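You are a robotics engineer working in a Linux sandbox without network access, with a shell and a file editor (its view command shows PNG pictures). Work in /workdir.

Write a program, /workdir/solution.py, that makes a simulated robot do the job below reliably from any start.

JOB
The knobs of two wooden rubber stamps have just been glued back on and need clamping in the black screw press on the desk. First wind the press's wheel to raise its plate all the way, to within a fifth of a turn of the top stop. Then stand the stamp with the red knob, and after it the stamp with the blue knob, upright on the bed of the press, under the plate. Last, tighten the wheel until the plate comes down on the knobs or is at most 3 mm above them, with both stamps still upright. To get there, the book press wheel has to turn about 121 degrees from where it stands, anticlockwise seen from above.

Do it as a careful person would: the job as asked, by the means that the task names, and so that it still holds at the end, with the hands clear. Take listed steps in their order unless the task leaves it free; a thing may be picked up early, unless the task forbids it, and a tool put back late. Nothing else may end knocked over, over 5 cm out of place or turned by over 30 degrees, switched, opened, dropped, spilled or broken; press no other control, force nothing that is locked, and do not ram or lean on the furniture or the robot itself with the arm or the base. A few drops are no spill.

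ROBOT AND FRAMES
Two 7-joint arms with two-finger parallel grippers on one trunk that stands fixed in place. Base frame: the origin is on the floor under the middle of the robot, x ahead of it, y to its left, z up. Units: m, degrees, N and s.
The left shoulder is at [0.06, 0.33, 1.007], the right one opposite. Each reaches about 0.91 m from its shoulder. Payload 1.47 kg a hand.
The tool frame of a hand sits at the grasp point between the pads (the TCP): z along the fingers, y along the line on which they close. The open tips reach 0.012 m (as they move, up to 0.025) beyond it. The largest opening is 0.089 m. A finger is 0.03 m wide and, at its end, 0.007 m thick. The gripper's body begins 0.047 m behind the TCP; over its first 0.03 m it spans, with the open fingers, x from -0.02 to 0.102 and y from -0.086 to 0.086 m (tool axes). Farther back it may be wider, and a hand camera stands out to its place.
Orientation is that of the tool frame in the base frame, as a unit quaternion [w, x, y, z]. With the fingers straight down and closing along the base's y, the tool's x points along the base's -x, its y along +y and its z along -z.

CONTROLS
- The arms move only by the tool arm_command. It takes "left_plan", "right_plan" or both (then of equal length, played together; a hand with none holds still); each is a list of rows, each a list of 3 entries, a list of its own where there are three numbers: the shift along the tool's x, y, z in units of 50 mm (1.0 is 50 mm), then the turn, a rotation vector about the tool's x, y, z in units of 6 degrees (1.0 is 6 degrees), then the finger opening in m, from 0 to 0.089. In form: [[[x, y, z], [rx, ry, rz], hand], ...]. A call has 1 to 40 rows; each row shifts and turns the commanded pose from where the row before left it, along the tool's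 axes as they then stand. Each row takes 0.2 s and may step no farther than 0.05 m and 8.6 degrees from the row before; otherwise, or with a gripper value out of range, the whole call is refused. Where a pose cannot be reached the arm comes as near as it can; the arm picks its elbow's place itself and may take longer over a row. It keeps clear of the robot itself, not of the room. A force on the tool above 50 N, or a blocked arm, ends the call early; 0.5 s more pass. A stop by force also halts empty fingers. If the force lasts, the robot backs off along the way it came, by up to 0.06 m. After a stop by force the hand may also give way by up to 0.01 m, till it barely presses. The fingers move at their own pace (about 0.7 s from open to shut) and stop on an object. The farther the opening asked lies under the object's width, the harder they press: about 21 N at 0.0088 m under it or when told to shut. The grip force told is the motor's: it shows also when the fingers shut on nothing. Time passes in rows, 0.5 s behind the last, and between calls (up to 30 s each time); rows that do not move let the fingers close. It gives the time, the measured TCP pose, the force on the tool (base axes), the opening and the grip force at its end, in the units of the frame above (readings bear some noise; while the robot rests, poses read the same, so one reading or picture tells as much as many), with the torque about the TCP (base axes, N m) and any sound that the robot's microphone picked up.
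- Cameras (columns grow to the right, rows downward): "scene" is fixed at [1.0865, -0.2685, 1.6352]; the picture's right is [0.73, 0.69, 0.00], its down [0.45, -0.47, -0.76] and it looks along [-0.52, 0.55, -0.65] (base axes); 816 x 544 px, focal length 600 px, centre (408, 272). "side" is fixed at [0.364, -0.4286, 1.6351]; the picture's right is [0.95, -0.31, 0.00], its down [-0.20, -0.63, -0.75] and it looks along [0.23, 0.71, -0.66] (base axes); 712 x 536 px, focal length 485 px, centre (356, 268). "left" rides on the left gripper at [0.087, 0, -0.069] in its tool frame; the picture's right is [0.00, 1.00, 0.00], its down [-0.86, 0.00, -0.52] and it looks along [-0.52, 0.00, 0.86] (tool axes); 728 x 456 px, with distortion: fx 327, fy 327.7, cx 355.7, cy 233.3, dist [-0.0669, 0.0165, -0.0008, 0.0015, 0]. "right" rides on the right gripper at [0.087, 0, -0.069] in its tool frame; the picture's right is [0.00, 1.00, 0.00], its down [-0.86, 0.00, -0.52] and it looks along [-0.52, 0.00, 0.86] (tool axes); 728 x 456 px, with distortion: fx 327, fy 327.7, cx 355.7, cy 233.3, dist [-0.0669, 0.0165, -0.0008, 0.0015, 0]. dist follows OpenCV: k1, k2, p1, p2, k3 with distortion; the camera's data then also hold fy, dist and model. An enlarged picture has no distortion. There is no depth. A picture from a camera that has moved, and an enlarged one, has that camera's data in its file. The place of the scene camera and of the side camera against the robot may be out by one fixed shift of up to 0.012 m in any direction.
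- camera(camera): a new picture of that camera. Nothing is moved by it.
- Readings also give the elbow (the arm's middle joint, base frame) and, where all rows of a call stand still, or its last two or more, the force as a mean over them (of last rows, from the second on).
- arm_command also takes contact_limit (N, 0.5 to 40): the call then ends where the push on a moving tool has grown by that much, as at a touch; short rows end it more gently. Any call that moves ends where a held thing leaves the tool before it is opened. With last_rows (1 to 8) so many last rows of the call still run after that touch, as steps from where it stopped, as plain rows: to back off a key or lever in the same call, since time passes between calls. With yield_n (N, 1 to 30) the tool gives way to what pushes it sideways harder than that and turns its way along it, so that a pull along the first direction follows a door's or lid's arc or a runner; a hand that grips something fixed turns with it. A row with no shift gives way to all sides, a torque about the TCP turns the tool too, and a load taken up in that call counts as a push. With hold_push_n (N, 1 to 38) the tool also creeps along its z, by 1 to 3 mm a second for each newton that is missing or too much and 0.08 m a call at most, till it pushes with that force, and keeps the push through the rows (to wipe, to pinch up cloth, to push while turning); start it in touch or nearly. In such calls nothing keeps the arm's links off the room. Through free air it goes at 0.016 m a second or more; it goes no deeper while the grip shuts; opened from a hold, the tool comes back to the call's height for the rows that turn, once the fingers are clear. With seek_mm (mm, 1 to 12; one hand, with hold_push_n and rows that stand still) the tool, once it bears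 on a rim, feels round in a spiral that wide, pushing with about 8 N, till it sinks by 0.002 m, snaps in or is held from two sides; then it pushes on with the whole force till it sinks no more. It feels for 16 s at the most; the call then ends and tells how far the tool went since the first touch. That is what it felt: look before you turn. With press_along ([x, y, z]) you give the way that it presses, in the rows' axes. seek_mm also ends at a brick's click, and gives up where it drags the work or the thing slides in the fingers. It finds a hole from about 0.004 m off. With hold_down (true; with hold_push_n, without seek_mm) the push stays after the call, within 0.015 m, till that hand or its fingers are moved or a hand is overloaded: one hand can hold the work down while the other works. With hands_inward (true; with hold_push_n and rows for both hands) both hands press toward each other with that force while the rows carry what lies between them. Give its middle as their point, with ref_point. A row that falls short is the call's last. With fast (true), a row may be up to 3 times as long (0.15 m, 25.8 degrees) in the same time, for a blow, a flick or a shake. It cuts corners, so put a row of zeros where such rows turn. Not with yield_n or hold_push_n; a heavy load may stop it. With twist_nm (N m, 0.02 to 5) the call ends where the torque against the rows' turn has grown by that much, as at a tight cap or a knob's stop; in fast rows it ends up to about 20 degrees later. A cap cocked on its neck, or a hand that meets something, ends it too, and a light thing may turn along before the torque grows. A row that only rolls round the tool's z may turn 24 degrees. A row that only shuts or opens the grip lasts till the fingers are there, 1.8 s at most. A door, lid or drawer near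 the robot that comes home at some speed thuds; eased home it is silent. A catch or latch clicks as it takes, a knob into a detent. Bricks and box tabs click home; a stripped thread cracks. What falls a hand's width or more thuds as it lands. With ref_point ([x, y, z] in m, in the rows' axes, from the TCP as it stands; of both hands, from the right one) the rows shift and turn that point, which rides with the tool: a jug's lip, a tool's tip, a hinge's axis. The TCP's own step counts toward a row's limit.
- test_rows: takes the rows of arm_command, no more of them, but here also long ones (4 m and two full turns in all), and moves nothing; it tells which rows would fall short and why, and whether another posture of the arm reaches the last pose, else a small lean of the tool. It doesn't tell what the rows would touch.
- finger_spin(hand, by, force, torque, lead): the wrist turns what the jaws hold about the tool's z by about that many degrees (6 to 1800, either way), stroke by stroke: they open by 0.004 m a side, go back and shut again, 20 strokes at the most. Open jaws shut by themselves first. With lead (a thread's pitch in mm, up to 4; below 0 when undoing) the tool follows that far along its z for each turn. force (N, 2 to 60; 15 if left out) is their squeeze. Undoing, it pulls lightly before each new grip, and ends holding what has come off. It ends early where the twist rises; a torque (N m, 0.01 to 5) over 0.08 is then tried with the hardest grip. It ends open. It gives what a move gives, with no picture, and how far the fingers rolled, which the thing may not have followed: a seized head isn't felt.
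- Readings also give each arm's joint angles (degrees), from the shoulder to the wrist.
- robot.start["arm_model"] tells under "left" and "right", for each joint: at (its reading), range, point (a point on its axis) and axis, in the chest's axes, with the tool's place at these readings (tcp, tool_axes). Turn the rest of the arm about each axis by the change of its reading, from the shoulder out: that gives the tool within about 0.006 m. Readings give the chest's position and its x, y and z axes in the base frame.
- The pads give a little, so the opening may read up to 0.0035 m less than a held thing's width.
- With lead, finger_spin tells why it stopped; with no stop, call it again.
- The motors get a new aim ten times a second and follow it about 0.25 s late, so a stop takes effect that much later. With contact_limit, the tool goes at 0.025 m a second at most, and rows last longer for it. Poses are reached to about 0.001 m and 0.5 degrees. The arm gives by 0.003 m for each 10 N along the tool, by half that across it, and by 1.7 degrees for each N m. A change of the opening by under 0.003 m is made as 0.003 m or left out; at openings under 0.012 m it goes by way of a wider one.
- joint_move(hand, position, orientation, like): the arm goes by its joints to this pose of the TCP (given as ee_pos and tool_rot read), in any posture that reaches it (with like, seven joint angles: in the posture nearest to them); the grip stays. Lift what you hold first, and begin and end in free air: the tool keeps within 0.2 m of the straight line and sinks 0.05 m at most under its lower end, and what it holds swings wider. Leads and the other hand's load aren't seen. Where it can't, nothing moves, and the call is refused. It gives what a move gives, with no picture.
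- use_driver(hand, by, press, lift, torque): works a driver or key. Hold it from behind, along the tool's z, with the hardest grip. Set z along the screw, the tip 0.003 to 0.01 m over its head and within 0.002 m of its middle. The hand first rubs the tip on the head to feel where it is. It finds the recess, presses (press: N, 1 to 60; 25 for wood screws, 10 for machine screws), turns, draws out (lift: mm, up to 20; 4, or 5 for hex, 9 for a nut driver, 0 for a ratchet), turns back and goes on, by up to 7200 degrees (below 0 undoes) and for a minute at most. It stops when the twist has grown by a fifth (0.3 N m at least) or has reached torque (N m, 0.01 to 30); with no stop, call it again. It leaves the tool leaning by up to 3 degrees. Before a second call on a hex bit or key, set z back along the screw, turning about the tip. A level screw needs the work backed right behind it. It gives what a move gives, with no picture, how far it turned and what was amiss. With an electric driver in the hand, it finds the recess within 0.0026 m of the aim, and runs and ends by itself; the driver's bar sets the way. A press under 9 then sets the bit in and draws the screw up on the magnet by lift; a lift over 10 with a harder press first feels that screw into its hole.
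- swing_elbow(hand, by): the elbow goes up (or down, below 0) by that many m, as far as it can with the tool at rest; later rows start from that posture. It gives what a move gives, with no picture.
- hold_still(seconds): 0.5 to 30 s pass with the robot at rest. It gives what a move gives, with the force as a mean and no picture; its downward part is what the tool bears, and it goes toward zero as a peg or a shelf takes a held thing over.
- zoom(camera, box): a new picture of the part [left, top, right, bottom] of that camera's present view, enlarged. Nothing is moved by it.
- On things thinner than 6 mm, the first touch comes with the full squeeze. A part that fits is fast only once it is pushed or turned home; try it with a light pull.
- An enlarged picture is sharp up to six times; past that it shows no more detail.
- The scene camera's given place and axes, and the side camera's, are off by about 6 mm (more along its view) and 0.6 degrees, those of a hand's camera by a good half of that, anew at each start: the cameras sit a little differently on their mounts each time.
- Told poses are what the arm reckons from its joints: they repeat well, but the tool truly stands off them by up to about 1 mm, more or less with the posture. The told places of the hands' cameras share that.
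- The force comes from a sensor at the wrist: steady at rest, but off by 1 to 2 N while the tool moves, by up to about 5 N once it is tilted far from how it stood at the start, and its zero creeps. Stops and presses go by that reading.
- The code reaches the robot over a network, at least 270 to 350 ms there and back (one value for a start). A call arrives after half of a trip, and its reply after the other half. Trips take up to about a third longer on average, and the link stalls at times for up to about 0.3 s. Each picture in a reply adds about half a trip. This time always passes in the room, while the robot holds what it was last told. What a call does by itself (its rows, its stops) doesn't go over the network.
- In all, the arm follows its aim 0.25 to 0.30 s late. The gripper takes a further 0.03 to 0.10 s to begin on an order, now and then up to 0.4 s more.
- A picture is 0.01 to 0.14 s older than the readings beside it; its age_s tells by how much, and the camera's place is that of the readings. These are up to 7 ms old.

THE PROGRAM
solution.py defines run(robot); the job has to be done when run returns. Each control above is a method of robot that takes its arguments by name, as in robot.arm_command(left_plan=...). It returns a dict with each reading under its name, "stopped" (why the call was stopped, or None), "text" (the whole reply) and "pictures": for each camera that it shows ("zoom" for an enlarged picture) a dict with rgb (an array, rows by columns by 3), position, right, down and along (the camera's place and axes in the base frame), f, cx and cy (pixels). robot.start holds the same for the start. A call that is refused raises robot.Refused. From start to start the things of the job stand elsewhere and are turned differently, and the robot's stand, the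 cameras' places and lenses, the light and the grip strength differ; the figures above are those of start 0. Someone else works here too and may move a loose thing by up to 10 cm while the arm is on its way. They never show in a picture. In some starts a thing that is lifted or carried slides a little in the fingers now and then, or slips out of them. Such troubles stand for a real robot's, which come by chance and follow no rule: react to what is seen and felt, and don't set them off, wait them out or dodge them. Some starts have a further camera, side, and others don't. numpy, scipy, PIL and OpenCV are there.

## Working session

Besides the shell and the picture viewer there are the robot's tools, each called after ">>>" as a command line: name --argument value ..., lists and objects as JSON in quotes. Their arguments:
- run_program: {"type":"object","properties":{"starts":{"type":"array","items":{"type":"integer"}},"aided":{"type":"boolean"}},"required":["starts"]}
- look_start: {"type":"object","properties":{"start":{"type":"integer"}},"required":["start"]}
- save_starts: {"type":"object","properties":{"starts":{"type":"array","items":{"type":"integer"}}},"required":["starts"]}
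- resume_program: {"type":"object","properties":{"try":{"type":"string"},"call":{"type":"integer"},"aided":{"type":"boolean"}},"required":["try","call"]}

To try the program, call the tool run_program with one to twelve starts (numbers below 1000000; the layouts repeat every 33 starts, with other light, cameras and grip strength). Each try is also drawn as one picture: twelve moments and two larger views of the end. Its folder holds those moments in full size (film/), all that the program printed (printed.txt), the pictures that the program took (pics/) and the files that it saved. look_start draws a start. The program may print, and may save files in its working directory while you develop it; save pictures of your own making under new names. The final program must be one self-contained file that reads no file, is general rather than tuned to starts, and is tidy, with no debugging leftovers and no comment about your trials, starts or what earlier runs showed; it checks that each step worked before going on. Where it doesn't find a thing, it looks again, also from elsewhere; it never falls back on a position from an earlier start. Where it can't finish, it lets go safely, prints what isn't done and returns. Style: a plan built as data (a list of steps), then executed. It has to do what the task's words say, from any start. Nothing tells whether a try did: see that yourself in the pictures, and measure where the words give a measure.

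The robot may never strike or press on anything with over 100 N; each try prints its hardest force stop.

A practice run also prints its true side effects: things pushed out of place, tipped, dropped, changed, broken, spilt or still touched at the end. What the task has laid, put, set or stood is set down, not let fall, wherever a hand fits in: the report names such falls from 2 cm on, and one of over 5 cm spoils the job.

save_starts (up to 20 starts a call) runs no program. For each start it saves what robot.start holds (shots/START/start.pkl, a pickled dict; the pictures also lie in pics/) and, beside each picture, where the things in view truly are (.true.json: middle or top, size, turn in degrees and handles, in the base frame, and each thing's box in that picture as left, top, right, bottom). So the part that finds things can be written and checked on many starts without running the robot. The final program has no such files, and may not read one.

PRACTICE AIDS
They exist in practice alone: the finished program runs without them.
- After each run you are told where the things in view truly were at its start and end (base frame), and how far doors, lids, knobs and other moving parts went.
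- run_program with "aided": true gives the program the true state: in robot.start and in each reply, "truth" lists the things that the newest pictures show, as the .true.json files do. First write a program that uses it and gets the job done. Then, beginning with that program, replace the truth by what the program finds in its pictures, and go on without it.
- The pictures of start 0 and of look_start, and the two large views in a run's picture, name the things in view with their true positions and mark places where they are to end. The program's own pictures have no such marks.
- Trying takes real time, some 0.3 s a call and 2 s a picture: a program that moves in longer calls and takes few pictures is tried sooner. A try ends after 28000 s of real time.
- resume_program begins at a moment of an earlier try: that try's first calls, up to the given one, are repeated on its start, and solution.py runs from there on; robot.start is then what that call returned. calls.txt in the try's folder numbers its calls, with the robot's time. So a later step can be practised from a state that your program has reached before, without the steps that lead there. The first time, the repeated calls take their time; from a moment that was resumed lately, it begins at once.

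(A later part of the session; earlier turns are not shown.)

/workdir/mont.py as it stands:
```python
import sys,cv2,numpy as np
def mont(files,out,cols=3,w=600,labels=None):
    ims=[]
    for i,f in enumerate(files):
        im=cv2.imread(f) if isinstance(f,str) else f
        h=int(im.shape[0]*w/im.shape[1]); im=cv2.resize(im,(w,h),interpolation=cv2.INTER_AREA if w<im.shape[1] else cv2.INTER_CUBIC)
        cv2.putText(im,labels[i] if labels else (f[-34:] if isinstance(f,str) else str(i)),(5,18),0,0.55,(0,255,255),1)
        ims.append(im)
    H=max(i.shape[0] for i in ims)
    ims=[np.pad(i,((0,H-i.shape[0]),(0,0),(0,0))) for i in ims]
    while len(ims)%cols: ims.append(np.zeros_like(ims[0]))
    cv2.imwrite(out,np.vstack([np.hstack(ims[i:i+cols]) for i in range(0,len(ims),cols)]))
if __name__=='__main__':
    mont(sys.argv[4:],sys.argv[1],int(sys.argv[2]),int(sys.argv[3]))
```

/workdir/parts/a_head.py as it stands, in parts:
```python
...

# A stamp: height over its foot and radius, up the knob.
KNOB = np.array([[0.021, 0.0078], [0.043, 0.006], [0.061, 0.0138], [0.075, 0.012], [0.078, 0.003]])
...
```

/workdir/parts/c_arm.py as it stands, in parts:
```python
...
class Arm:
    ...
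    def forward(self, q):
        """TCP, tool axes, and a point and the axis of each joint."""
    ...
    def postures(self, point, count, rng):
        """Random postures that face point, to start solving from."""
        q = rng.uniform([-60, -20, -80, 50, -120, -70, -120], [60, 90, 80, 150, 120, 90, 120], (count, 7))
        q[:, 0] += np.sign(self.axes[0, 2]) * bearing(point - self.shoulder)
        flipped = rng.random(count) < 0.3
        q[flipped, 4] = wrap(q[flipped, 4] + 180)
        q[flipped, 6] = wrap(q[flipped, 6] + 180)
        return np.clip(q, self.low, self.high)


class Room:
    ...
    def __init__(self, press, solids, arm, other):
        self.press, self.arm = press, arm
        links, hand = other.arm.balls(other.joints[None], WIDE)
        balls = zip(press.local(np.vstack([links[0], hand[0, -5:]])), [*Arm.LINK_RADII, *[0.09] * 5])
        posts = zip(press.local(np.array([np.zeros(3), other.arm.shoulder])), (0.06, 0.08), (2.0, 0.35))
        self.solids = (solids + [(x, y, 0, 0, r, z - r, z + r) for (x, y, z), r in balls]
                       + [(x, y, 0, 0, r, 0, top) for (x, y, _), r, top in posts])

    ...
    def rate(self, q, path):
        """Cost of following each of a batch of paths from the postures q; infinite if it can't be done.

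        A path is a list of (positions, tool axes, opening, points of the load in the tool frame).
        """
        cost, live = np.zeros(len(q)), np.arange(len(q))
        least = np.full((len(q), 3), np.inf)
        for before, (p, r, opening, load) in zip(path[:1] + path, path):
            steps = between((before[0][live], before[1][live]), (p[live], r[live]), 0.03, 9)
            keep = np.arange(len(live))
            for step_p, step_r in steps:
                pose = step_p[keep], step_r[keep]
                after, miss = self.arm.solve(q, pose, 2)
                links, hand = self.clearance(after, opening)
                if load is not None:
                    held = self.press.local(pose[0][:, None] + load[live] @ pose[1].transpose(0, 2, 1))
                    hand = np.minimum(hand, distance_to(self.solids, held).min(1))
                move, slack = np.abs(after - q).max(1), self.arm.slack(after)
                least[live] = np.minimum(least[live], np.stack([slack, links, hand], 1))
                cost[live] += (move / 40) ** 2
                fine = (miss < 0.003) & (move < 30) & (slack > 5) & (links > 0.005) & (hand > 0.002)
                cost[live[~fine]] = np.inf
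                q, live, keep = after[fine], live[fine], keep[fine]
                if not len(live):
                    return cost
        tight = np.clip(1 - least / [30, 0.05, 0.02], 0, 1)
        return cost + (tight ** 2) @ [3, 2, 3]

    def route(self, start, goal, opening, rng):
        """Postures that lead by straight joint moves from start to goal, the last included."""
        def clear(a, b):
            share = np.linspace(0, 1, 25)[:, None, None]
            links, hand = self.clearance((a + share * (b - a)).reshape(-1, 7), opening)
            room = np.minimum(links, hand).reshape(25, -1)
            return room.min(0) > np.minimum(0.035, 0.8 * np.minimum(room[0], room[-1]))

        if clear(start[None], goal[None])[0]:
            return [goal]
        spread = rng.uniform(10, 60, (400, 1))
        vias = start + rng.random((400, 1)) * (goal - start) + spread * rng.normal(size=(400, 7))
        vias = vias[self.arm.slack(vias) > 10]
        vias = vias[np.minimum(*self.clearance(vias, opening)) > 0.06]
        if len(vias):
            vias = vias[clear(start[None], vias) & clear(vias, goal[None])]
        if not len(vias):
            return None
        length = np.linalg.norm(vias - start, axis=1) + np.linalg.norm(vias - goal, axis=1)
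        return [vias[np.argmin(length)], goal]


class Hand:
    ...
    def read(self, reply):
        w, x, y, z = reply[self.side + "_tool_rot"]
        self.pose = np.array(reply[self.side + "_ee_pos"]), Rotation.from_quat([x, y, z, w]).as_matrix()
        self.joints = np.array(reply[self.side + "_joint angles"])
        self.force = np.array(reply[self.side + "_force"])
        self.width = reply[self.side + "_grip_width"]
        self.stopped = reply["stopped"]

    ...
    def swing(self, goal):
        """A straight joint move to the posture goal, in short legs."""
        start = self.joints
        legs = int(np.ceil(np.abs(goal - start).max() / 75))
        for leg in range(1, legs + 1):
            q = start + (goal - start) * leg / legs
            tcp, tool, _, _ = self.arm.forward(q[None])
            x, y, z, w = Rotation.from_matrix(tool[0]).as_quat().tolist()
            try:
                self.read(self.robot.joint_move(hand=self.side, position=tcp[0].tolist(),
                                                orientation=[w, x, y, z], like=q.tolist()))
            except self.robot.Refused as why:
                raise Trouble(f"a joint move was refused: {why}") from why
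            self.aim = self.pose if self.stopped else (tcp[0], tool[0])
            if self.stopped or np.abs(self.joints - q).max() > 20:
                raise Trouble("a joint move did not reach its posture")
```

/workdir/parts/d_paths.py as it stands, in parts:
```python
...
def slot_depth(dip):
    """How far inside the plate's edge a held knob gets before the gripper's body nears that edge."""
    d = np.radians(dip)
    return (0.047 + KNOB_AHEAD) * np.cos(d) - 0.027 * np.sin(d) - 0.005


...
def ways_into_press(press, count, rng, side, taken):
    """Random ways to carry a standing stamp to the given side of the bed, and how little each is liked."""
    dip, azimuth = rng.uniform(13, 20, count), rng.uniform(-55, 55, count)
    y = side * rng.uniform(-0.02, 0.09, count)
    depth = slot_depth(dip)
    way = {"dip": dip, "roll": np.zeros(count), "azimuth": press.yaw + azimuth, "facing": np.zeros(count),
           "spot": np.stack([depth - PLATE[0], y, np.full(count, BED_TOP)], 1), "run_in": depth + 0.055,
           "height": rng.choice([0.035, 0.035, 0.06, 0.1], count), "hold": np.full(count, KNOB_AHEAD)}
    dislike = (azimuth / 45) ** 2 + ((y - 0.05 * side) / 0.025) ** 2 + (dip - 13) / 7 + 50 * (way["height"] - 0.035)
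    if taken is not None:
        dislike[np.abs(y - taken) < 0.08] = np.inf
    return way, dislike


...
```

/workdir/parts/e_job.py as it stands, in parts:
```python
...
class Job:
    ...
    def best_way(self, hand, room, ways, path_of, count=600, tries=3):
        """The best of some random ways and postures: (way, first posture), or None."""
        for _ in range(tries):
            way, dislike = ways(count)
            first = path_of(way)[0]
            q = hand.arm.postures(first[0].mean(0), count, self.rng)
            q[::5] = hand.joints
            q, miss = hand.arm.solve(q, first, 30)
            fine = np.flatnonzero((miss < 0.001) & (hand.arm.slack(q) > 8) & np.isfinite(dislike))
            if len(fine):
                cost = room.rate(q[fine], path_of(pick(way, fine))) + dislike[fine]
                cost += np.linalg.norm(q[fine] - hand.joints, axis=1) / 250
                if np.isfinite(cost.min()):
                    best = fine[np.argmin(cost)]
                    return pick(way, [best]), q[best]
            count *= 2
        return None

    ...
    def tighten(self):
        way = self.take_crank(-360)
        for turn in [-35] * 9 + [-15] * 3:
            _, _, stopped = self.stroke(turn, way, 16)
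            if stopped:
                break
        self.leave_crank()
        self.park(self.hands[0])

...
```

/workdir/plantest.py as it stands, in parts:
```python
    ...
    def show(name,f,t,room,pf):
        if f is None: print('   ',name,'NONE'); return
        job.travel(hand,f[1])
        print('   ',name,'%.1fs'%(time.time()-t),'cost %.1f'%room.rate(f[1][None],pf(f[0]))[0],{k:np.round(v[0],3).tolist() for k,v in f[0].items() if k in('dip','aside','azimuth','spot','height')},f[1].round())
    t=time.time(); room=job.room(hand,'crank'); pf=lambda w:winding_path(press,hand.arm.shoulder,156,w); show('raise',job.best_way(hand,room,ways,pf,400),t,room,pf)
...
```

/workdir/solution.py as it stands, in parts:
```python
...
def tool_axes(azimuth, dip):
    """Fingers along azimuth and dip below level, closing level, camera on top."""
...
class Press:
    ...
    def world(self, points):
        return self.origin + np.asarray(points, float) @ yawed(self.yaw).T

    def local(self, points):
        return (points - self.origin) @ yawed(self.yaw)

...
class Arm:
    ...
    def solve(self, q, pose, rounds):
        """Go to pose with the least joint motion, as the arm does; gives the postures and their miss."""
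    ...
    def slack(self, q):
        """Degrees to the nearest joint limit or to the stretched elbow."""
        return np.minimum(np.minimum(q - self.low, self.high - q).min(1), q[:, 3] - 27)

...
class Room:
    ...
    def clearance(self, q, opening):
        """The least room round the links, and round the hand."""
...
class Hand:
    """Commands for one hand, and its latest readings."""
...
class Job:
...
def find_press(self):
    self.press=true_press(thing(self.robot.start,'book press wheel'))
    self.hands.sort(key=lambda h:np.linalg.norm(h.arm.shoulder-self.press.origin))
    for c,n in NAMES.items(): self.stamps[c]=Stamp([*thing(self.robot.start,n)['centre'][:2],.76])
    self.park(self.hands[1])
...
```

```bash
cd /workdir && cut -c1-260 runs/008_start0/printed.txt | head -120; tail -8 runs/008_start0/calls.txt | cut -c1-500
```

```text
0.0 l [0.3018 0.2499 1.2514] F [0. 0. 0.] w 0.089 q [  58.  -34.  -20.   95.  -12.  116. -144.] 
0.0 r [ 0.3191 -0.0274  1.2057] F [0. 0. 0.] w 0.089 q [  44.   -9.    5.   87.    1.  102. -131.] 
2.9 r [ 0.3263 -0.4014  1.4082] F [-0.3 -0.1 -0.2] w 0.089 q [ -14.  -30.   -0.   75.   -1.  105. -131.] 
5.8 l [0.5887 0.4573 1.1866] F [-0.1  0.2  0. ] w 0.089 q [  62.   -7.  -88.   96.   42.   72. -105.] 
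8.0 l [0.6908 0.4532 1.1648] F [-0.1  0.2  0.1] w 0.089 q [ 63.  32. -99. 108. 102.  58. -89.] 
9.0 l [0.691  0.453  1.1643] F [-0.2  0.1  0. ] w 0.089 q [ 61.  30. -98. 108. 101.  59. -90.] 
   crank believed 129.5 true 129.5 now 140.5 [([0.59, -0.075, 0.8], 0, [0.76, 0.84]), ([0.63, 0.17, 0.8], 0, [0.76, 0.84])]
13.0 l [0.7174 0.4459 1.1028] F [0.  0.3 0. ] w 0.056 q [ 52.  33. -86. 108. 109.  58. -97.] 
14.0 l [0.7171 0.4462 1.1031] F [ 0.   0.2 -0.2] w 0.056 q [ 55.  34. -87. 109. 110.  54. -96.] 
15.4 l [0.7173 0.4456 1.1031] F [ 0.   0.2 -0.2] w 0.023 q [ 55.  34. -87. 109. 110.  54. -96.] 
18.6 l [0.6852 0.4014 1.1032] F [5.4 4.4 0.1] w 0.023 q [ 79.  46. -93. 116. 110.  17. -67.] 
20.5 l [0.6852 0.4014 1.1032] F [0.  0.4 0.1] w 0.056 q [ 79.  46. -93. 116. 110.  17. -67.] 
   crank believed 157.6 true 157.1 now 112.9 [([0.59, -0.075, 0.8], 0, [0.76, 0.84]), ([0.63, 0.17, 0.8], 0, [0.76, 0.84])]
stroke 30 27.599999999999994 6.127170931393704 None
22.9 l [0.686  0.4041 1.1038] F [-0.1  0.1  0. ] w 0.056 q [ 69.  30. -96. 116. 107.  54. -98.] 
24.4 l [0.6864 0.4037 1.1033] F [-1.  -0.1  0. ] w 0.023 q [ 69.  30. -96. 116. 107.  54. -98.] 
27.6 l [0.677  0.3521 1.1032] F [0.5 6.7 0. ] w 0.023 q [ 86.  47. -95. 118. 110.  17. -66.] 
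29.2 l [0.677  0.3522 1.1032] F [0.1 0.4 0.4] w 0.056 q [ 86.  47. -95. 118. 110.  17. -66.] 
   crank believed 183.8 true 183.6 now 86.4 [([0.59, -0.075, 0.8], 0, [0.76, 0.84]), ([0.63, 0.17, 0.8], 0, [0.76, 0.84])]
stroke 30 26.5 6.652145981323095 None
31.5 l [0.6785 0.3532 1.1033] F [-0.3  0.   0. ] w 0.056 q [  78.   30. -100.  119.  108.   54.  -99.] 
33.1 l [0.6776 0.3541 1.1032] F [-0.1 -0.4  0.3] w 0.023 q [  78.   30. -100.  119.  108.   54.  -99.] 
36.3 l [0.6932 0.3034 1.1034] F [-5.6  3.6 -0.1] w 0.023 q [ 86.  47. -92. 115. 109.  18. -65.] 
38.2 l [0.6932 0.3035 1.1034] F [0.  0.4 0.1] w 0.056 q [ 86.  47. -93. 115. 109.  18. -65.] 
   crank believed 210.9 true 210.7 now 59.3 [([0.59, -0.075, 0.8], 0, [0.76, 0.84]), ([0.63, 0.17, 0.8], 0, [0.76, 0.84])]
stroke 30 27.099999999999994 5.963957407318779 None
40.6 l [0.6933 0.3057 1.1032] F [0.  0.3 0. ] w 0.056 q [ 78.  31. -96. 116. 108.  54. -98.] 
42.0 l [0.693  0.3048 1.1032] F [0.4 0.3 0. ] w 0.023 q [ 78.  31. -96. 116. 108.  54. -98.] 
45.2 l [0.7313 0.2658 1.1034] F [-8.3  0.9  0.1] w 0.023 q [ 80.  48. -86. 106. 108.  19. -63.] 
47.1 l [0.7313 0.2658 1.1034] F [0.  0.4 0.1] w 0.056 q [ 80.  48. -86. 106. 108.  19. -63.] 
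   crank believed 239.3 true 238.6 now 31.4 [([0.59, -0.075, 0.8], 0, [0.76, 0.84]), ([0.63, 0.17, 0.8], 0, [0.76, 0.84])]
stroke 30 27.900000000000006 7.593752611851784 None
49.5 l [0.7302 0.2679 1.1034] F [-0.1  0.2  0.2] w 0.056 q [ 67.  34. -85. 107. 110.  56. -96.] 
51.0 l [0.7308 0.2672 1.1033] F [-4.4 -1.4  0.3] w 0.023 q [ 67.  34. -85. 107. 110.  56. -96.] 
54.8 l [0.7884 0.2496 1.1033] F [-2.3 -2.1  1.2] w 0.023 q [ 68.  54. -80.  93. 102.  20. -52.] stopped in row 6 (left hand): the force on the tool changed by as much as was asked; the commanded pose now lies on the row's line, as far along as th
56.2 l [0.7884 0.2497 1.1029] F [0.2 0.4 0.2] w 0.056 q [ 68.  54. -80.  93. 103.  20. -54.] 
   crank believed 270.6 true 270.0 now 0.0 [([0.59, -0.075, 0.8], 0, [0.76, 0.84]), ([0.63, 0.17, 0.8], 0, [0.76, 0.84])]
stroke 35 31.400000000000006 2.3219501657323143 stopped in row 6 (left hand): the force on the tool changed by as much as was asked; the commanded pose now lies on the row's line, as far along as the tool got
57.7 l [0.7884 0.2497 1.1029] F [0.1 0.4 0.1] w 0.056 q [ 68.  54. -80.  93. 103.  20. -54.] 
59.1 l [0.7612 0.249  1.164 ] F [0.1 0.5 0. ] w 0.056 q [ 75.  49. -88.  97.  91.  23. -45.] 
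({'dip': array([19.2725]), 'roll': array([0.]), 'azimuth': array([-4.5955]), 'facing': array([0.]), 'spot': array([[-0.0792,  0.0465,  0.025 ]]), 'run_in': array([0.0958]), 'height': array([0.1]), 'hold': array([0.011])}, array([ 28.8129,  53.3758,  42.1833, 1
61.5 l [0.6551 0.4584 1.4679] F [0.2 0.2 0.9] w 0.056 q [ 73.  14. -83.  90.  56. -23. -43.] 
63.7 l [0.7168 0.0975 1.1519] F [ 0.1  0.7 -0.2] w 0.056 q [ 50.  34. -19.  97.  56. -51. -44.] 
66.0 l [ 0.5417 -0.0714  0.9076] F [0.2 0.3 0.1] w 0.056 q [ 31.  52.  39. 104.  57. -78. -44.] 
67.5 l [ 0.5421 -0.0712  0.9079] F [0.  0.4 0.2] w 0.089 q [ 31.  52.  39. 104.  57. -78. -44.] 
   stamp {'name': 'sold stamp', 'centre': [0.59, -0.075, 0.8], 'size': [0.06, 0.03, 0.08], 'yaw': 127.0, 'tilt': 0, 'foot_top_z': [0.76, 0.84]}
69.2 l [ 0.5799 -0.0744  0.865 ] F [-0.1  0.   0.6] w 0.056 q [ 32.  60.  35.  96.  53. -74. -43.] 
71.8 l [ 0.5797 -0.0744  0.8199] F [0.1 0.2 0. ] w 0.056 q [ 34.  66.  32.  93.  50. -75. -39.] 
74.0 l [ 0.5797 -0.0744  0.8199] F [ 0.1 -0.1  0.3] w 0.0275 q [ 34.  66.  32.  93.  50. -75. -39.] 
76.7 l [ 0.5794 -0.0741  0.9192] F [ 0.   0.4 -0.5] w 0.0275 q [ 31.  52.  37.  97.  58. -72. -48.] 
83.8 l [0.6049 0.4067 0.852 ] F [ 0.4  0.1 -0.2] w 0.0275 q [-35.  40.  21. 143. -13. -68. -14.] 
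88.9 l [0.7007 0.4064 0.8512] F [-0.4 -0.1 -0.6] w 0.0275 q [-30.  47.  22. 124. -10. -56. -14.] 
90.7 l [0.7012 0.4065 0.8454] F [0.4 0.2 0.2] w 0.0275 q [-29.  48.  21. 124. -10. -57. -14.] stopped in row 5 (left hand): the force on the tool changed by as much as was asked; the commanded pose now lies on the row's line, as far along as th
stood [ 0.0007 -0.      0.0008]
92.4 l [0.7011 0.4065 0.8453] F [-0.1  0.1 -0.1] w 0.056 q [-29.  48.  21. 124. -10. -57. -14.] 
95.5 l [0.5657 0.4064 0.9339] F [0.1 0.2 0. ] w 0.056 q [-38.  18.  22. 156. -16. -61.  -4.] 
({'dip': array([19.2976]), 'roll': array([0.]), 'azimuth': array([-2.8433]), 'facing': array([0.]), 'spot': array([[-0.0792, -0.0693,  0.025 ]]), 'run_in': array([0.0958]), 'height': array([0.035]), 'hold': array([0.011])}, array([-92.9131, -50.9501, 113.0579,
97.6 l [0.5786 0.2636 1.1314] F [0.  0.2 0.1] w 0.056 q [-65. -17.  67. 152.  -5. -57.  22.] 
99.5 l [0.5819 0.1732 0.9072] F [ 0.3  0.7 -0.7] w 0.056 q [-93. -52. 113. 149.   6. -52.  49.] 
100.7 l [0.5823 0.1721 0.9079] F [0.  0.2 0. ] w 0.089 q [-93. -51. 113. 149.   6. -51.  49.] 
   stamp {'name': 'paid stamp', 'centre': [0.63, 0.17, 0.8], 'size': [0.06, 0.03, 0.08], 'yaw': -64.0, 'tilt': 0, 'foot_top_z': [0.76, 0.84]}
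102.4 l [0.6197 0.1704 0.8641] F [-0.1  0.1 -0.1] w 0.056 q [-102.  -60.  120.  140.    8.  -53.   52.] 
105.0 l [0.6198 0.1708 0.8195] F [-0.1  0.   0. ] w 0.056 q [-105.  -68.  125.  136.   12.  -56.   55.] 
107.0 l [0.6198 0.1707 0.8195] F [-0.1  0.1  0.1] w 0.0272 q [-105.  -68.  125.  136.   12.  -56.   55.] 
108.9 l [0.6194 0.1711 0.8543] F [ 0.1  0.1 -0.6] w 0.0272 q [-103.  -62.  121.  139.    8.  -54.   53.] 
111.8 l [0.6047 0.2906 0.8518] F [ 0.2  0.4 -0.4] w 0.0272 q [-118.  -64.  119.  145.   -1.  -70.   56.] 
117.0 l [0.6998 0.291  0.8519] F [ 0.3  0.3 -0.4] w 0.0272 q [-128.  -67.  120.  125.   -6.  -59.   58.] 
118.8 l [0.7001 0.2907 0.8451] F [0.3 0.2 0.4] w 0.0272 q [-128.  -68.  121.  124.   -5.  -59.   58.] stopped in row 5 (left hand): the force on the tool changed by as much as was asked; the commanded pose now lies on the row's line, as far along as th
stood [-0.0003 -0.      0.0005]
120.5 l [0.7    0.2907 0.845 ] F [0.  0.1 0.1] w 0.056 q [-128.  -68.  121.  124.   -5.  -59.   58.] 
123.5 l [0.5667 0.2907 0.9346] F [0.  0.2 0. ] w 0.056 q [-104.  -48.  102.  156.  -13.  -64.   52.] 
126.4 l [0.5569 0.4959 1.2824] F [-0.1  0.4  0.2] w 0.056 q [-65. -26.  43. 141.   6. -38.  28.] 
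128.7 l [0.4701 0.7888 1.1683] F [ 0.4  0.  -0.1] w 0.056 q [-33.  -5. -11. 126.  20. -11.  11.] 
131.0 l [0.3756 0.9035 1.1002] F [-0.3  0.2  0.5] w 0.056 q [  7.  16. -71. 111.  41.  15. -14.] 
133.9 l [0.7631 0.2504 1.1708] F [0.1 0.1 0.1] w 0.056 q [ 66.  29. -70.  93.  37.  24. -12.] 
Traceback (most recent call last):
  File "solution.py", line 681, in run
    job=Job(robot); job.find_press(); job.raise_plate(); job.stand_stamp('red',1); job.stand_stamp('blue',-1); job.tighten()
                                                                                                               ~~~~~~~~~~~^^
  File "solution.py", line 607, in tighten
    way = self.take_crank(-360)
  File "solution.py", line 565, in take_crank
    self.travel(hand, found[1])
    ~~~~~~~~~~~^^^^^^^^^^^^^^^^
  File "solution.py", line 526, in travel
    hand.swing(q)
    ~~~~~~~~~~^^^
  File "solution.py", line 378, in swing
    raise Trouble("a joint move did not reach its posture")
<run_path>.Trouble: a joint move did not reach its posture
65 118.8 s arm_command
66 119.1 s camera
67 120.5 s arm_command
68 123.5 s arm_command
69 126.4 s joint_move
70 128.7 s joint_move
71 131.0 s joint_move
72 133.9 s joint_move
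```

View /workdir/runs/008_start0/film.png

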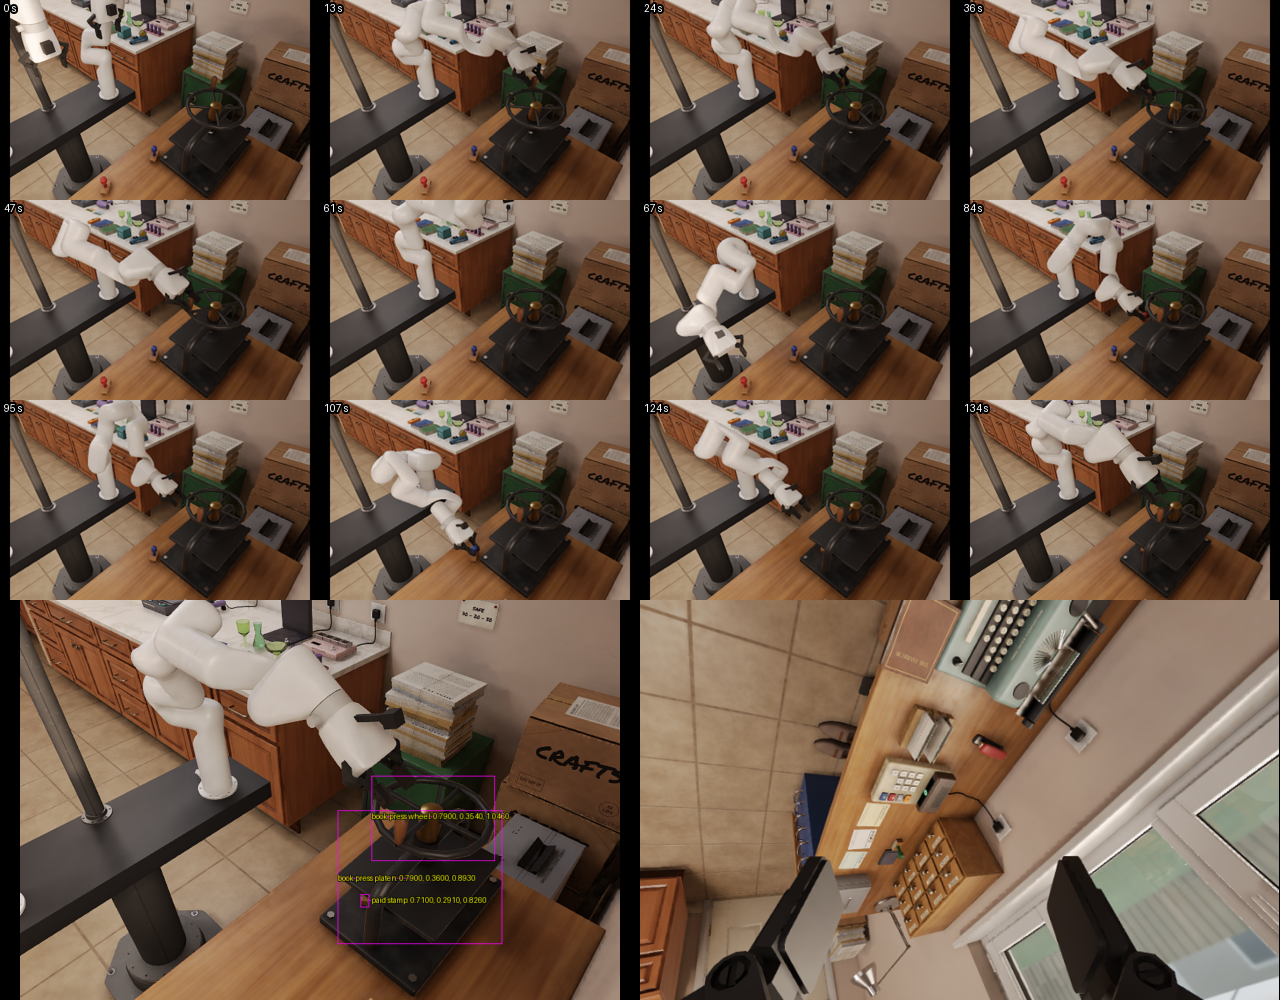

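```bash
cd /workdir && cat > diag.py <<'E'
import pickle,json,glob,time,sys
from solution import *
import solution
Hand.read=solution._read
class Fake:
    def __init__(s,n):
        s.start=pickle.load(open(f'shots/{n}/start.pkl','rb')); th={}
        for f in glob.glob(f'shots/{n}/pics/*.true.json'):
            for t in json.load(open(f))['things']: th[t['name']]=t
        s.start['truth']=list(th.values())
def swing(self,q): self.joints=q
Hand.swing=swing
job=Job(Fake(20)); job.find_press(); hand=job.hands[0]; press=job.press; press.drop=0; press.crank=270.
print(hand.arm.low,hand.arm.high, press.local(hand.arm.shoulder), press.local(np.zeros(3)), press.local(job.hands[1].arm.shoulder))
print([press.local(s.foot) for s in job.stamps.values()])
job.stamps={}
room=job.room(hand)
rng=job.rng
for y in(.05,-.05):
  for facing in(-30,-15,0,15):
    for x in(-.09,-.15,-.19):
        n=600
        p=np.tile(press.world([x,y,.092]),(n,1)); r=np.tile(tool_axes(press.yaw+facing,18.),(n,1,1))
        q=rng.uniform(np.maximum(hand.arm.low,-180),np.minimum(hand.arm.high,180),(n,7))
        q,miss=hand.arm.solve(q,(p,r),60)
        ok=(miss<.001); sl=hand.arm.slack(q); l,h=room.clearance(q,.03)
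        ok2=ok&(sl>5); ok3=ok2&(l>.005)
        s=''
        if ok2.any():
            i=np.flatnonzero(ok2)[np.argmax((np.minimum(l*600,sl))[ok2])]; s=(q[i].round(),round(sl[i]),round(l[i],3))
        print(y,facing,x,ok.sum(),ok2.sum(),ok3.sum(),s)
E
python3 diag.py; python3 mont.py view/m20.png 2 700 shots/20/pics/000_scene.png shots/20/pics/000_side.png shots/23/pics/000_scene.png shots/23/pics/000_side.png
```

```text
[-175. -116. -175.   -3. -175.  -95. -175.] [175. 118. 175. 181. 175. 178. 175.] [-0.5643 -0.1188  0.2468] [-0.84   -0.3097 -0.76  ] [-1.031  -0.5855  0.2468]
[array([-0.2001, -0.2482,  0.    ]), array([-0.2362, -0.1457,  0.    ])]
0.05 -30 -0.09 286 145 145 (array([ -15.,   67.,  -78.,  139.,  133.,  119., -133.]), 42, np.float64(0.086))
0.05 -30 -0.15 285 135 135 (array([  10.,  -57., -101.,  146.,   54.,   20., -140.]), 35, np.float64(0.149))
0.05 -30 -0.19 272 130 130 (array([ -18.,   72.,  -83.,  151.,  124.,  134., -143.]), 30, np.float64(0.093))
0.05 -15 -0.09 312 141 141 (array([  23.,  -74., -100.,  129.,  138.,   -0.,  139.]), 36, np.float64(0.112))
0.05 -15 -0.15 292 115 115 (array([ 10., -78., -98., 138., 135.,  -5., 136.]), 38, np.float64(0.145))
0.05 -15 -0.19 243 108 108 (array([   1.,  -82., -100.,  140.,  147.,  -11.,  119.]), 28, np.float64(0.122))
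0.05 0 -0.09 285 121 121 (array([  42.,  -60., -124.,  153.,  -24.,  -53.,  -51.]), 28, np.float64(0.048))
0.05 0 -0.15 282 122 122 (array([  10.,  -53., -100.,  150.,  146.,   24.,  145.]), 29, np.float64(0.094))
0.05 0 -0.19 237 112 110 (array([ -2., -62., -99., 154., 146.,  16., 135.]), 27, np.float64(0.067))
0.05 15 -0.09 170 83 83 (array([  45.,  -85., -109.,  153.,    0.,  -75.,  -81.]), 20, np.float64(0.082))
0.05 15 -0.15 153 62 62 (array([  41.,  -72., -119.,  163.,   -8.,  -77.,  -67.]), 18, np.float64(0.05))
0.05 15 -0.19 148 68 53 (array([ -1., -34., -90., 165., 160.,  44., 151.]), 15, np.float64(0.03))
-0.05 -30 -0.09 318 153 153 (array([ 30., -80., -98., 131., 135.,  -7., 136.]), 36, np.float64(0.08))
-0.05 -30 -0.15 327 152 152 (array([ 18., -82., -98., 139., 140., -10., 127.]), 34, np.float64(0.129))
-0.05 -30 -0.19 265 136 136 (array([  12.,  -76., -119.,  143., -148.,  -14.,   39.]), 27, np.float64(0.037))
-0.05 -15 -0.09 320 135 135 (array([  31.,  -53., -103.,  144.,  146.,   22.,  146.]), 29, np.float64(0.104))
-0.05 -15 -0.15 317 143 142 (array([ 15., -56., -98., 153., 142.,  19., 144.]), 28, np.float64(0.076))
-0.05 -15 -0.19 252 129 85 (array([  4., -65., -98., 158., 143.,  12., 134.]), 23, np.float64(0.045))
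-0.05 0 -0.09 200 81 81 (array([-126.,   74.,   64.,  158.,   -6.,  -72.,  -70.]), 23, np.float64(0.068))
-0.05 0 -0.15 151 63 63 (array([ 17., -31., -91., 163., 161.,  45., 154.]), 14, np.float64(0.039))
-0.05 0 -0.19 161 72 0 (array([  74.,   15., -134.,  174.,  159.,   60., -163.]), 7, np.float64(0.003))
-0.05 15 -0.09 206 86 86 (array([ 23.,  86., -70., 158.,   1., -73.,  84.]), 22, np.float64(0.086))
-0.05 15 -0.15 156 54 54 (array([ 25.,  85., -65., 168.,   7., -81.,  82.]), 13, np.float64(0.033))
-0.05 15 -0.19 97 43 0 (array([  65.,   57.,  -81.,  171., -167.,   42., -121.]), 8, np.float64(-0.005))
```

View /workdir/view/m20.png

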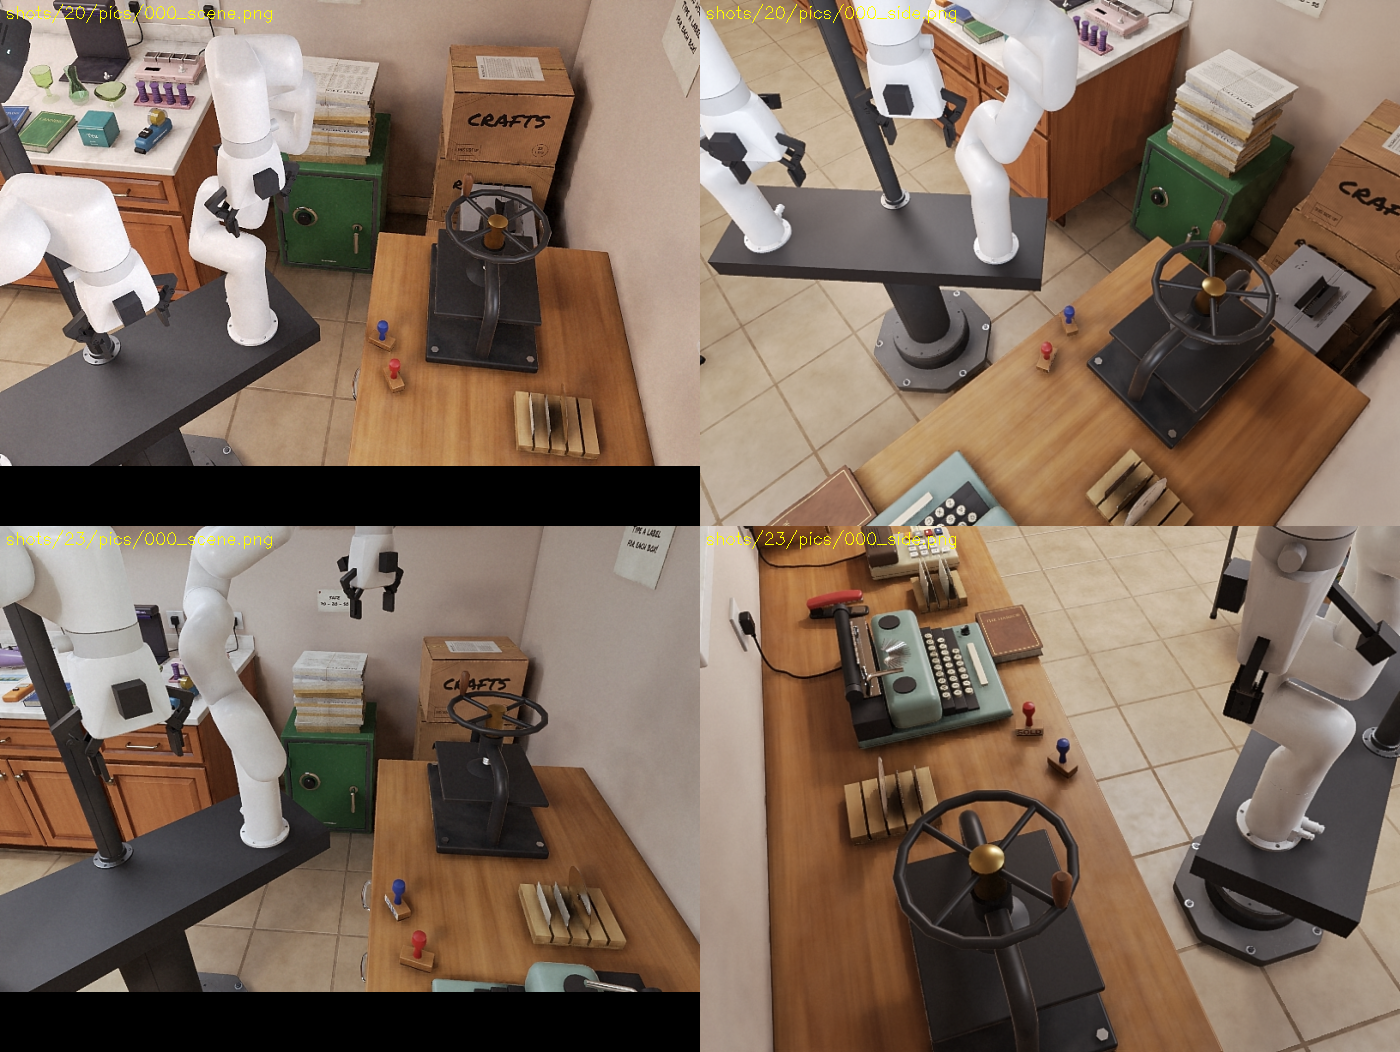

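```bash
cd /workdir && python3 - <<'E'
import re
def sub(f,a,b):
    s=open(f).read(); assert s.count(a)==1,(f,a,s.count(a)); open(f,'w').write(s.replace(a,b))
sub('parts/c_arm.py','''        q = rng.uniform([-60, -20, -80, 50, -120, -70, -120], [60, 90, 80, 150, 120, 90, 120], (count, 7))
''','''        q = rng.uniform([-70, -60, -100, 50, -120, -70, -120], [70, 90, 100, 160, 120, 90, 120], (count, 7))
''')
sub('parts/c_arm.py','''        self.solids = (solids + [(x, y''','''        self.solids = (solids + SURROUNDINGS + [(x, y''')
sub('parts/a_head.py','''# A stamp: height''','''# Kept clear, whatever stands there: behind the press, beside the desk, and the rest of the desk.
SURROUNDINGS = [(0.72, 0, 0.5, 2, 0, 0, 2), (0, 1.5, 2, 1, 0, 0, 0.55),
                (0.3, -1.53, 0.48, 1, 0, 0, 0.15), (0.3, -0.6, 0.28, 0.38, 0, 0, 0.12)]

# A stamp: height''')
sub('parts/c_arm.py','''        length = np.linalg.norm(vias - start, axis=1) + np.linalg.norm(vias - goal, axis=1)
''','''        tcps, ends = self.arm.forward(vias)[0], self.arm.forward(np.array([start, goal]))[0]
        length = sum(np.linalg.norm(vias - q, axis=1) + 200 * np.linalg.norm(tcps - p, axis=1)
                     for q, p in zip((start, goal), ends))
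''')
sub('parts/c_arm.py','.max() / 75))','.max() / 45))')
sub('parts/d_paths.py','''    dip, azimuth = rng.uniform(13, 20, count), rng.uniform(-55, 55, count)
    y = side * rng.uniform(-0.02, 0.09, count)
    depth = slot_depth(dip)
    way = {"dip": dip, "roll": np.zeros(count), "azimuth": press.yaw + azimuth, "facing": np.zeros(count),
''','''    dip, azimuth = rng.uniform(13, 20, count), rng.uniform(-100, 100, count) * rng.choice([0.4, 1], count)
    facing = rng.uniform(-30, 30, count) * rng.choice([0.2, 1], count)
    y = side * rng.uniform(-0.02, 0.09, count)
    depth = np.maximum(slot_depth(dip) - 0.0004 * np.abs(facing), 0.036)
    way = {"dip": dip, "roll": np.zeros(count), "azimuth": press.yaw + azimuth, "facing": facing,
''')
sub('parts/d_paths.py','(azimuth / 45) ** 2 +','(azimuth / 60) ** 2 + (facing / 20) ** 2 +')
sub('parts/e_job.py','axis=1) / 250','axis=1) / 120')
sub('plantest.py',"'azimuth',","'azimuth','facing',")
E
cat > build.sh <<'E'
cd /workdir; cat parts/a_head.py parts/c_arm.py parts/d_paths.py parts/e_job.py parts/z_aided.py > solution.py
E
sh build.sh; nproc; for n in 0 1 18 20 23 30; do OMP_NUM_THREADS=1 python3 plantest.py $n > /tmp/pt$n.txt & done; wait; cat /tmp/pt*.txt
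```

```text
2
start 0 left [0.79 0.36 0.76] 0.0 [array([-0.2  , -0.435,  0.   ]), array([-0.16, -0.19,  0.  ])]
    raise 1.2s cost 1.8 {'dip': 22.637, 'aside': 9.465} [  90.  -65.  -73.  112. -105.   40.   50.]
    red 0.8s cost 3.5 {'dip': 18.827, 'azimuth': -15.868, 'facing': -3.424, 'spot': [-0.08, 0.059, 0.025], 'height': 0.1} [ 16.  51.  49. 117.  41. -76. -44.]
    blue 0.6s cost 2.8 {'dip': 19.775, 'azimuth': -18.611, 'facing': -4.636, 'spot': [-0.081, -0.029, 0.025], 'height': 0.035} [-37.  39.  56. 149.   5. -63. -34.]
    tight 2.2s cost 4.7 {'dip': 35.776, 'aside': -1.576} [  52.   93. -134.   87.  114.   82.  -15.]
start 1 left [0.79 0.21 0.76] 0.0 [array([-0.252, -0.381,  0.   ]), array([-0.151, -0.132,  0.   ])]
    raise 1.8s cost 2.5 {'dip': 24.574, 'aside': -11.487} [ 75.   4. -83. 108.  77.  39. -89.]
    red 1.2s cost 2.9 {'dip': 19.546, 'azimuth': -39.657, 'facing': -13.077, 'spot': [-0.084, 0.048, 0.025], 'height': 0.035} [ 14.  47.  49. 124.  24. -61. -41.]
    blue 1.0s cost 1.9 {'dip': 17.679, 'azimuth': 24.247, 'facing': 3.596, 'spot': [-0.079, -0.034, 0.025], 'height': 0.035} [   1.   36.   52.  117. -110.   85.  135.]
    tight 2.2s cost 4.7 {'dip': 31.019, 'aside': 3.912} [ -23.   75.  114.   83. -130.   87.   58.]
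start 18 left [0.79 0.31 0.76] 0.0 [array([-0.214, -0.349,  0.   ]), array([-0.154, -0.327,  0.   ])]
    raise 1.2s cost 1.8 {'dip': 22.637, 'aside': 9.465} [  93.  -65.  -72.  114. -105.   40.   50.]
    red 1.2s cost 2.6 {'dip': 14.019, 'azimuth': -12.376, 'facing': 24.22, 'spot': [-0.084, 0.039, 0.025], 'height': 0.035} [ 153.  -58. -101.  137. -152.   83.  120.]
    blue 0.7s cost 3.2 {'dip': 15.465, 'azimuth': -10.1, 'facing': 4.968, 'spot': [-0.078, -0.053, 0.025], 'height': 0.035} [ 151.  -59. -103.  129. -152.   75.  116.]
    tight 2.4s cost 5.4 {'dip': 31.606, 'aside': 11.461} [ 146.  -47.  -91.   83. -103.   74.   75.]
start 20 left [0.375 0.813 0.76 ] 45.0 [array([-0.2  , -0.248,  0.   ]), array([-0.236, -0.146,  0.   ])]
    raise 1.8s cost 2.1 {'dip': 31.501, 'aside': -6.686} [  22.   54. -131.  128.   95.   81.  -81.]
    red NONE
    blue 1.8s cost 4.0 {'dip': 15.57, 'azimuth': -20.849, 'facing': -21.089, 'spot': [-0.084, -0.084, 0.025], 'height': 0.1} [ -93.   -1.    1.  153.   62.   87. -154.]
    tight 0.9s cost 4.5 {'dip': 28.221, 'aside': -8.179} [  38.   88. -127.  129.  102.   68.  -41.]
start 23 left [0.375 0.813 0.76 ] 45.0 [array([-0.188, -0.479,  0.   ]), array([-0.223, -0.36 ,  0.   ])]
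    raise 1.5s cost 1.9 {'dip': 22.637, 'aside': 9.465} [  14.  -79.  -55.  138. -103.   53.   50.]
    red NONE
    blue 1.3s cost 4.3 {'dip': 16.785, 'azimuth': -32.547, 'facing': -22.422, 'spot': [-0.084, -0.064, 0.025], 'height': 0.1} [  34.  -86. -107.  163.  -47.   17.  -61.]
start 30 right [ 0.813 -0.304  0.76 ] -45.0 [array([-0.156, -0.424,  0.   ]), array([-0.204, -0.16 ,  0.   ])]
    raise 1.0s cost 1.6 {'dip': 39.742, 'aside': -9.455} [ -22.   67.  107.   65. -119.   88.   56.]
    red 1.1s cost 2.3 {'dip': 13.769, 'azimuth': -84.881, 'facing': 0.312, 'spot': [-0.075, 0.064, 0.025], 'height': 0.1} [ -62.   72.   92.  147. -101.  150.  158.]
    blue 0.9s cost 1.4 {'dip': 14.077, 'azimuth': -53.601, 'facing': 2.33, 'spot': [-0.076, -0.056, 0.025], 'height': 0.035} [ -29.   68.   84.  131. -119.  137.  139.]
    tight 2.0s cost 6.3 {'dip': 26.646, 'aside': -8.439} [-81.  69. 109. 108. -98.  45.  38.]Traceback (most recent call last):
  File "/workdir/plantest.py", line 30, in <module>
    t=time.time(); room=job.room(hand,'crank'); pf=lambda w:winding_path(press,hand.arm.shoulder,-350,w); show('tight',job.best_way(hand,room,ways,pf,400),t,room,pf)
                                                                                                          ~~~~^^^^^^^^^^^^^^^^^^^^^^^^^^^^^^^^^^^^^^^^^^^^^^^^^^^^^^^
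  File "/workdir/plantest.py", line 21, in show
    job.travel(hand,f[1])
    ~~~~~~~~~~^^^^^^^^^^^
  File "/workdir/solution.py", line 535, in travel
    raise Trouble("no free way was found for the arm")
solution.Trouble: no free way was found for the arm
```

```bash
cd /workdir && python3 - <<'E'
def sub(f,a,b):
    s=open(f).read(); assert s.count(a)==1,(f,a,s.count(a)); open(f,'w').write(s.replace(a,b))
sub('parts/c_arm.py','''        least = np.full((len(q), 3), np.inf)
''','''        least = np.full((len(q), 3), np.inf)
        cost += 1.5 * (1 - np.cos(np.radians(q[:, 1]))) + 0.5 * (1 - np.cos(np.radians(q[:, 2])))
''')
sub('parts/e_job.py','[-35] * 9 + [-15] * 3','[-35] * 9 + [-15] * 8')
E
sh build.sh
```

```text
(no output)
```

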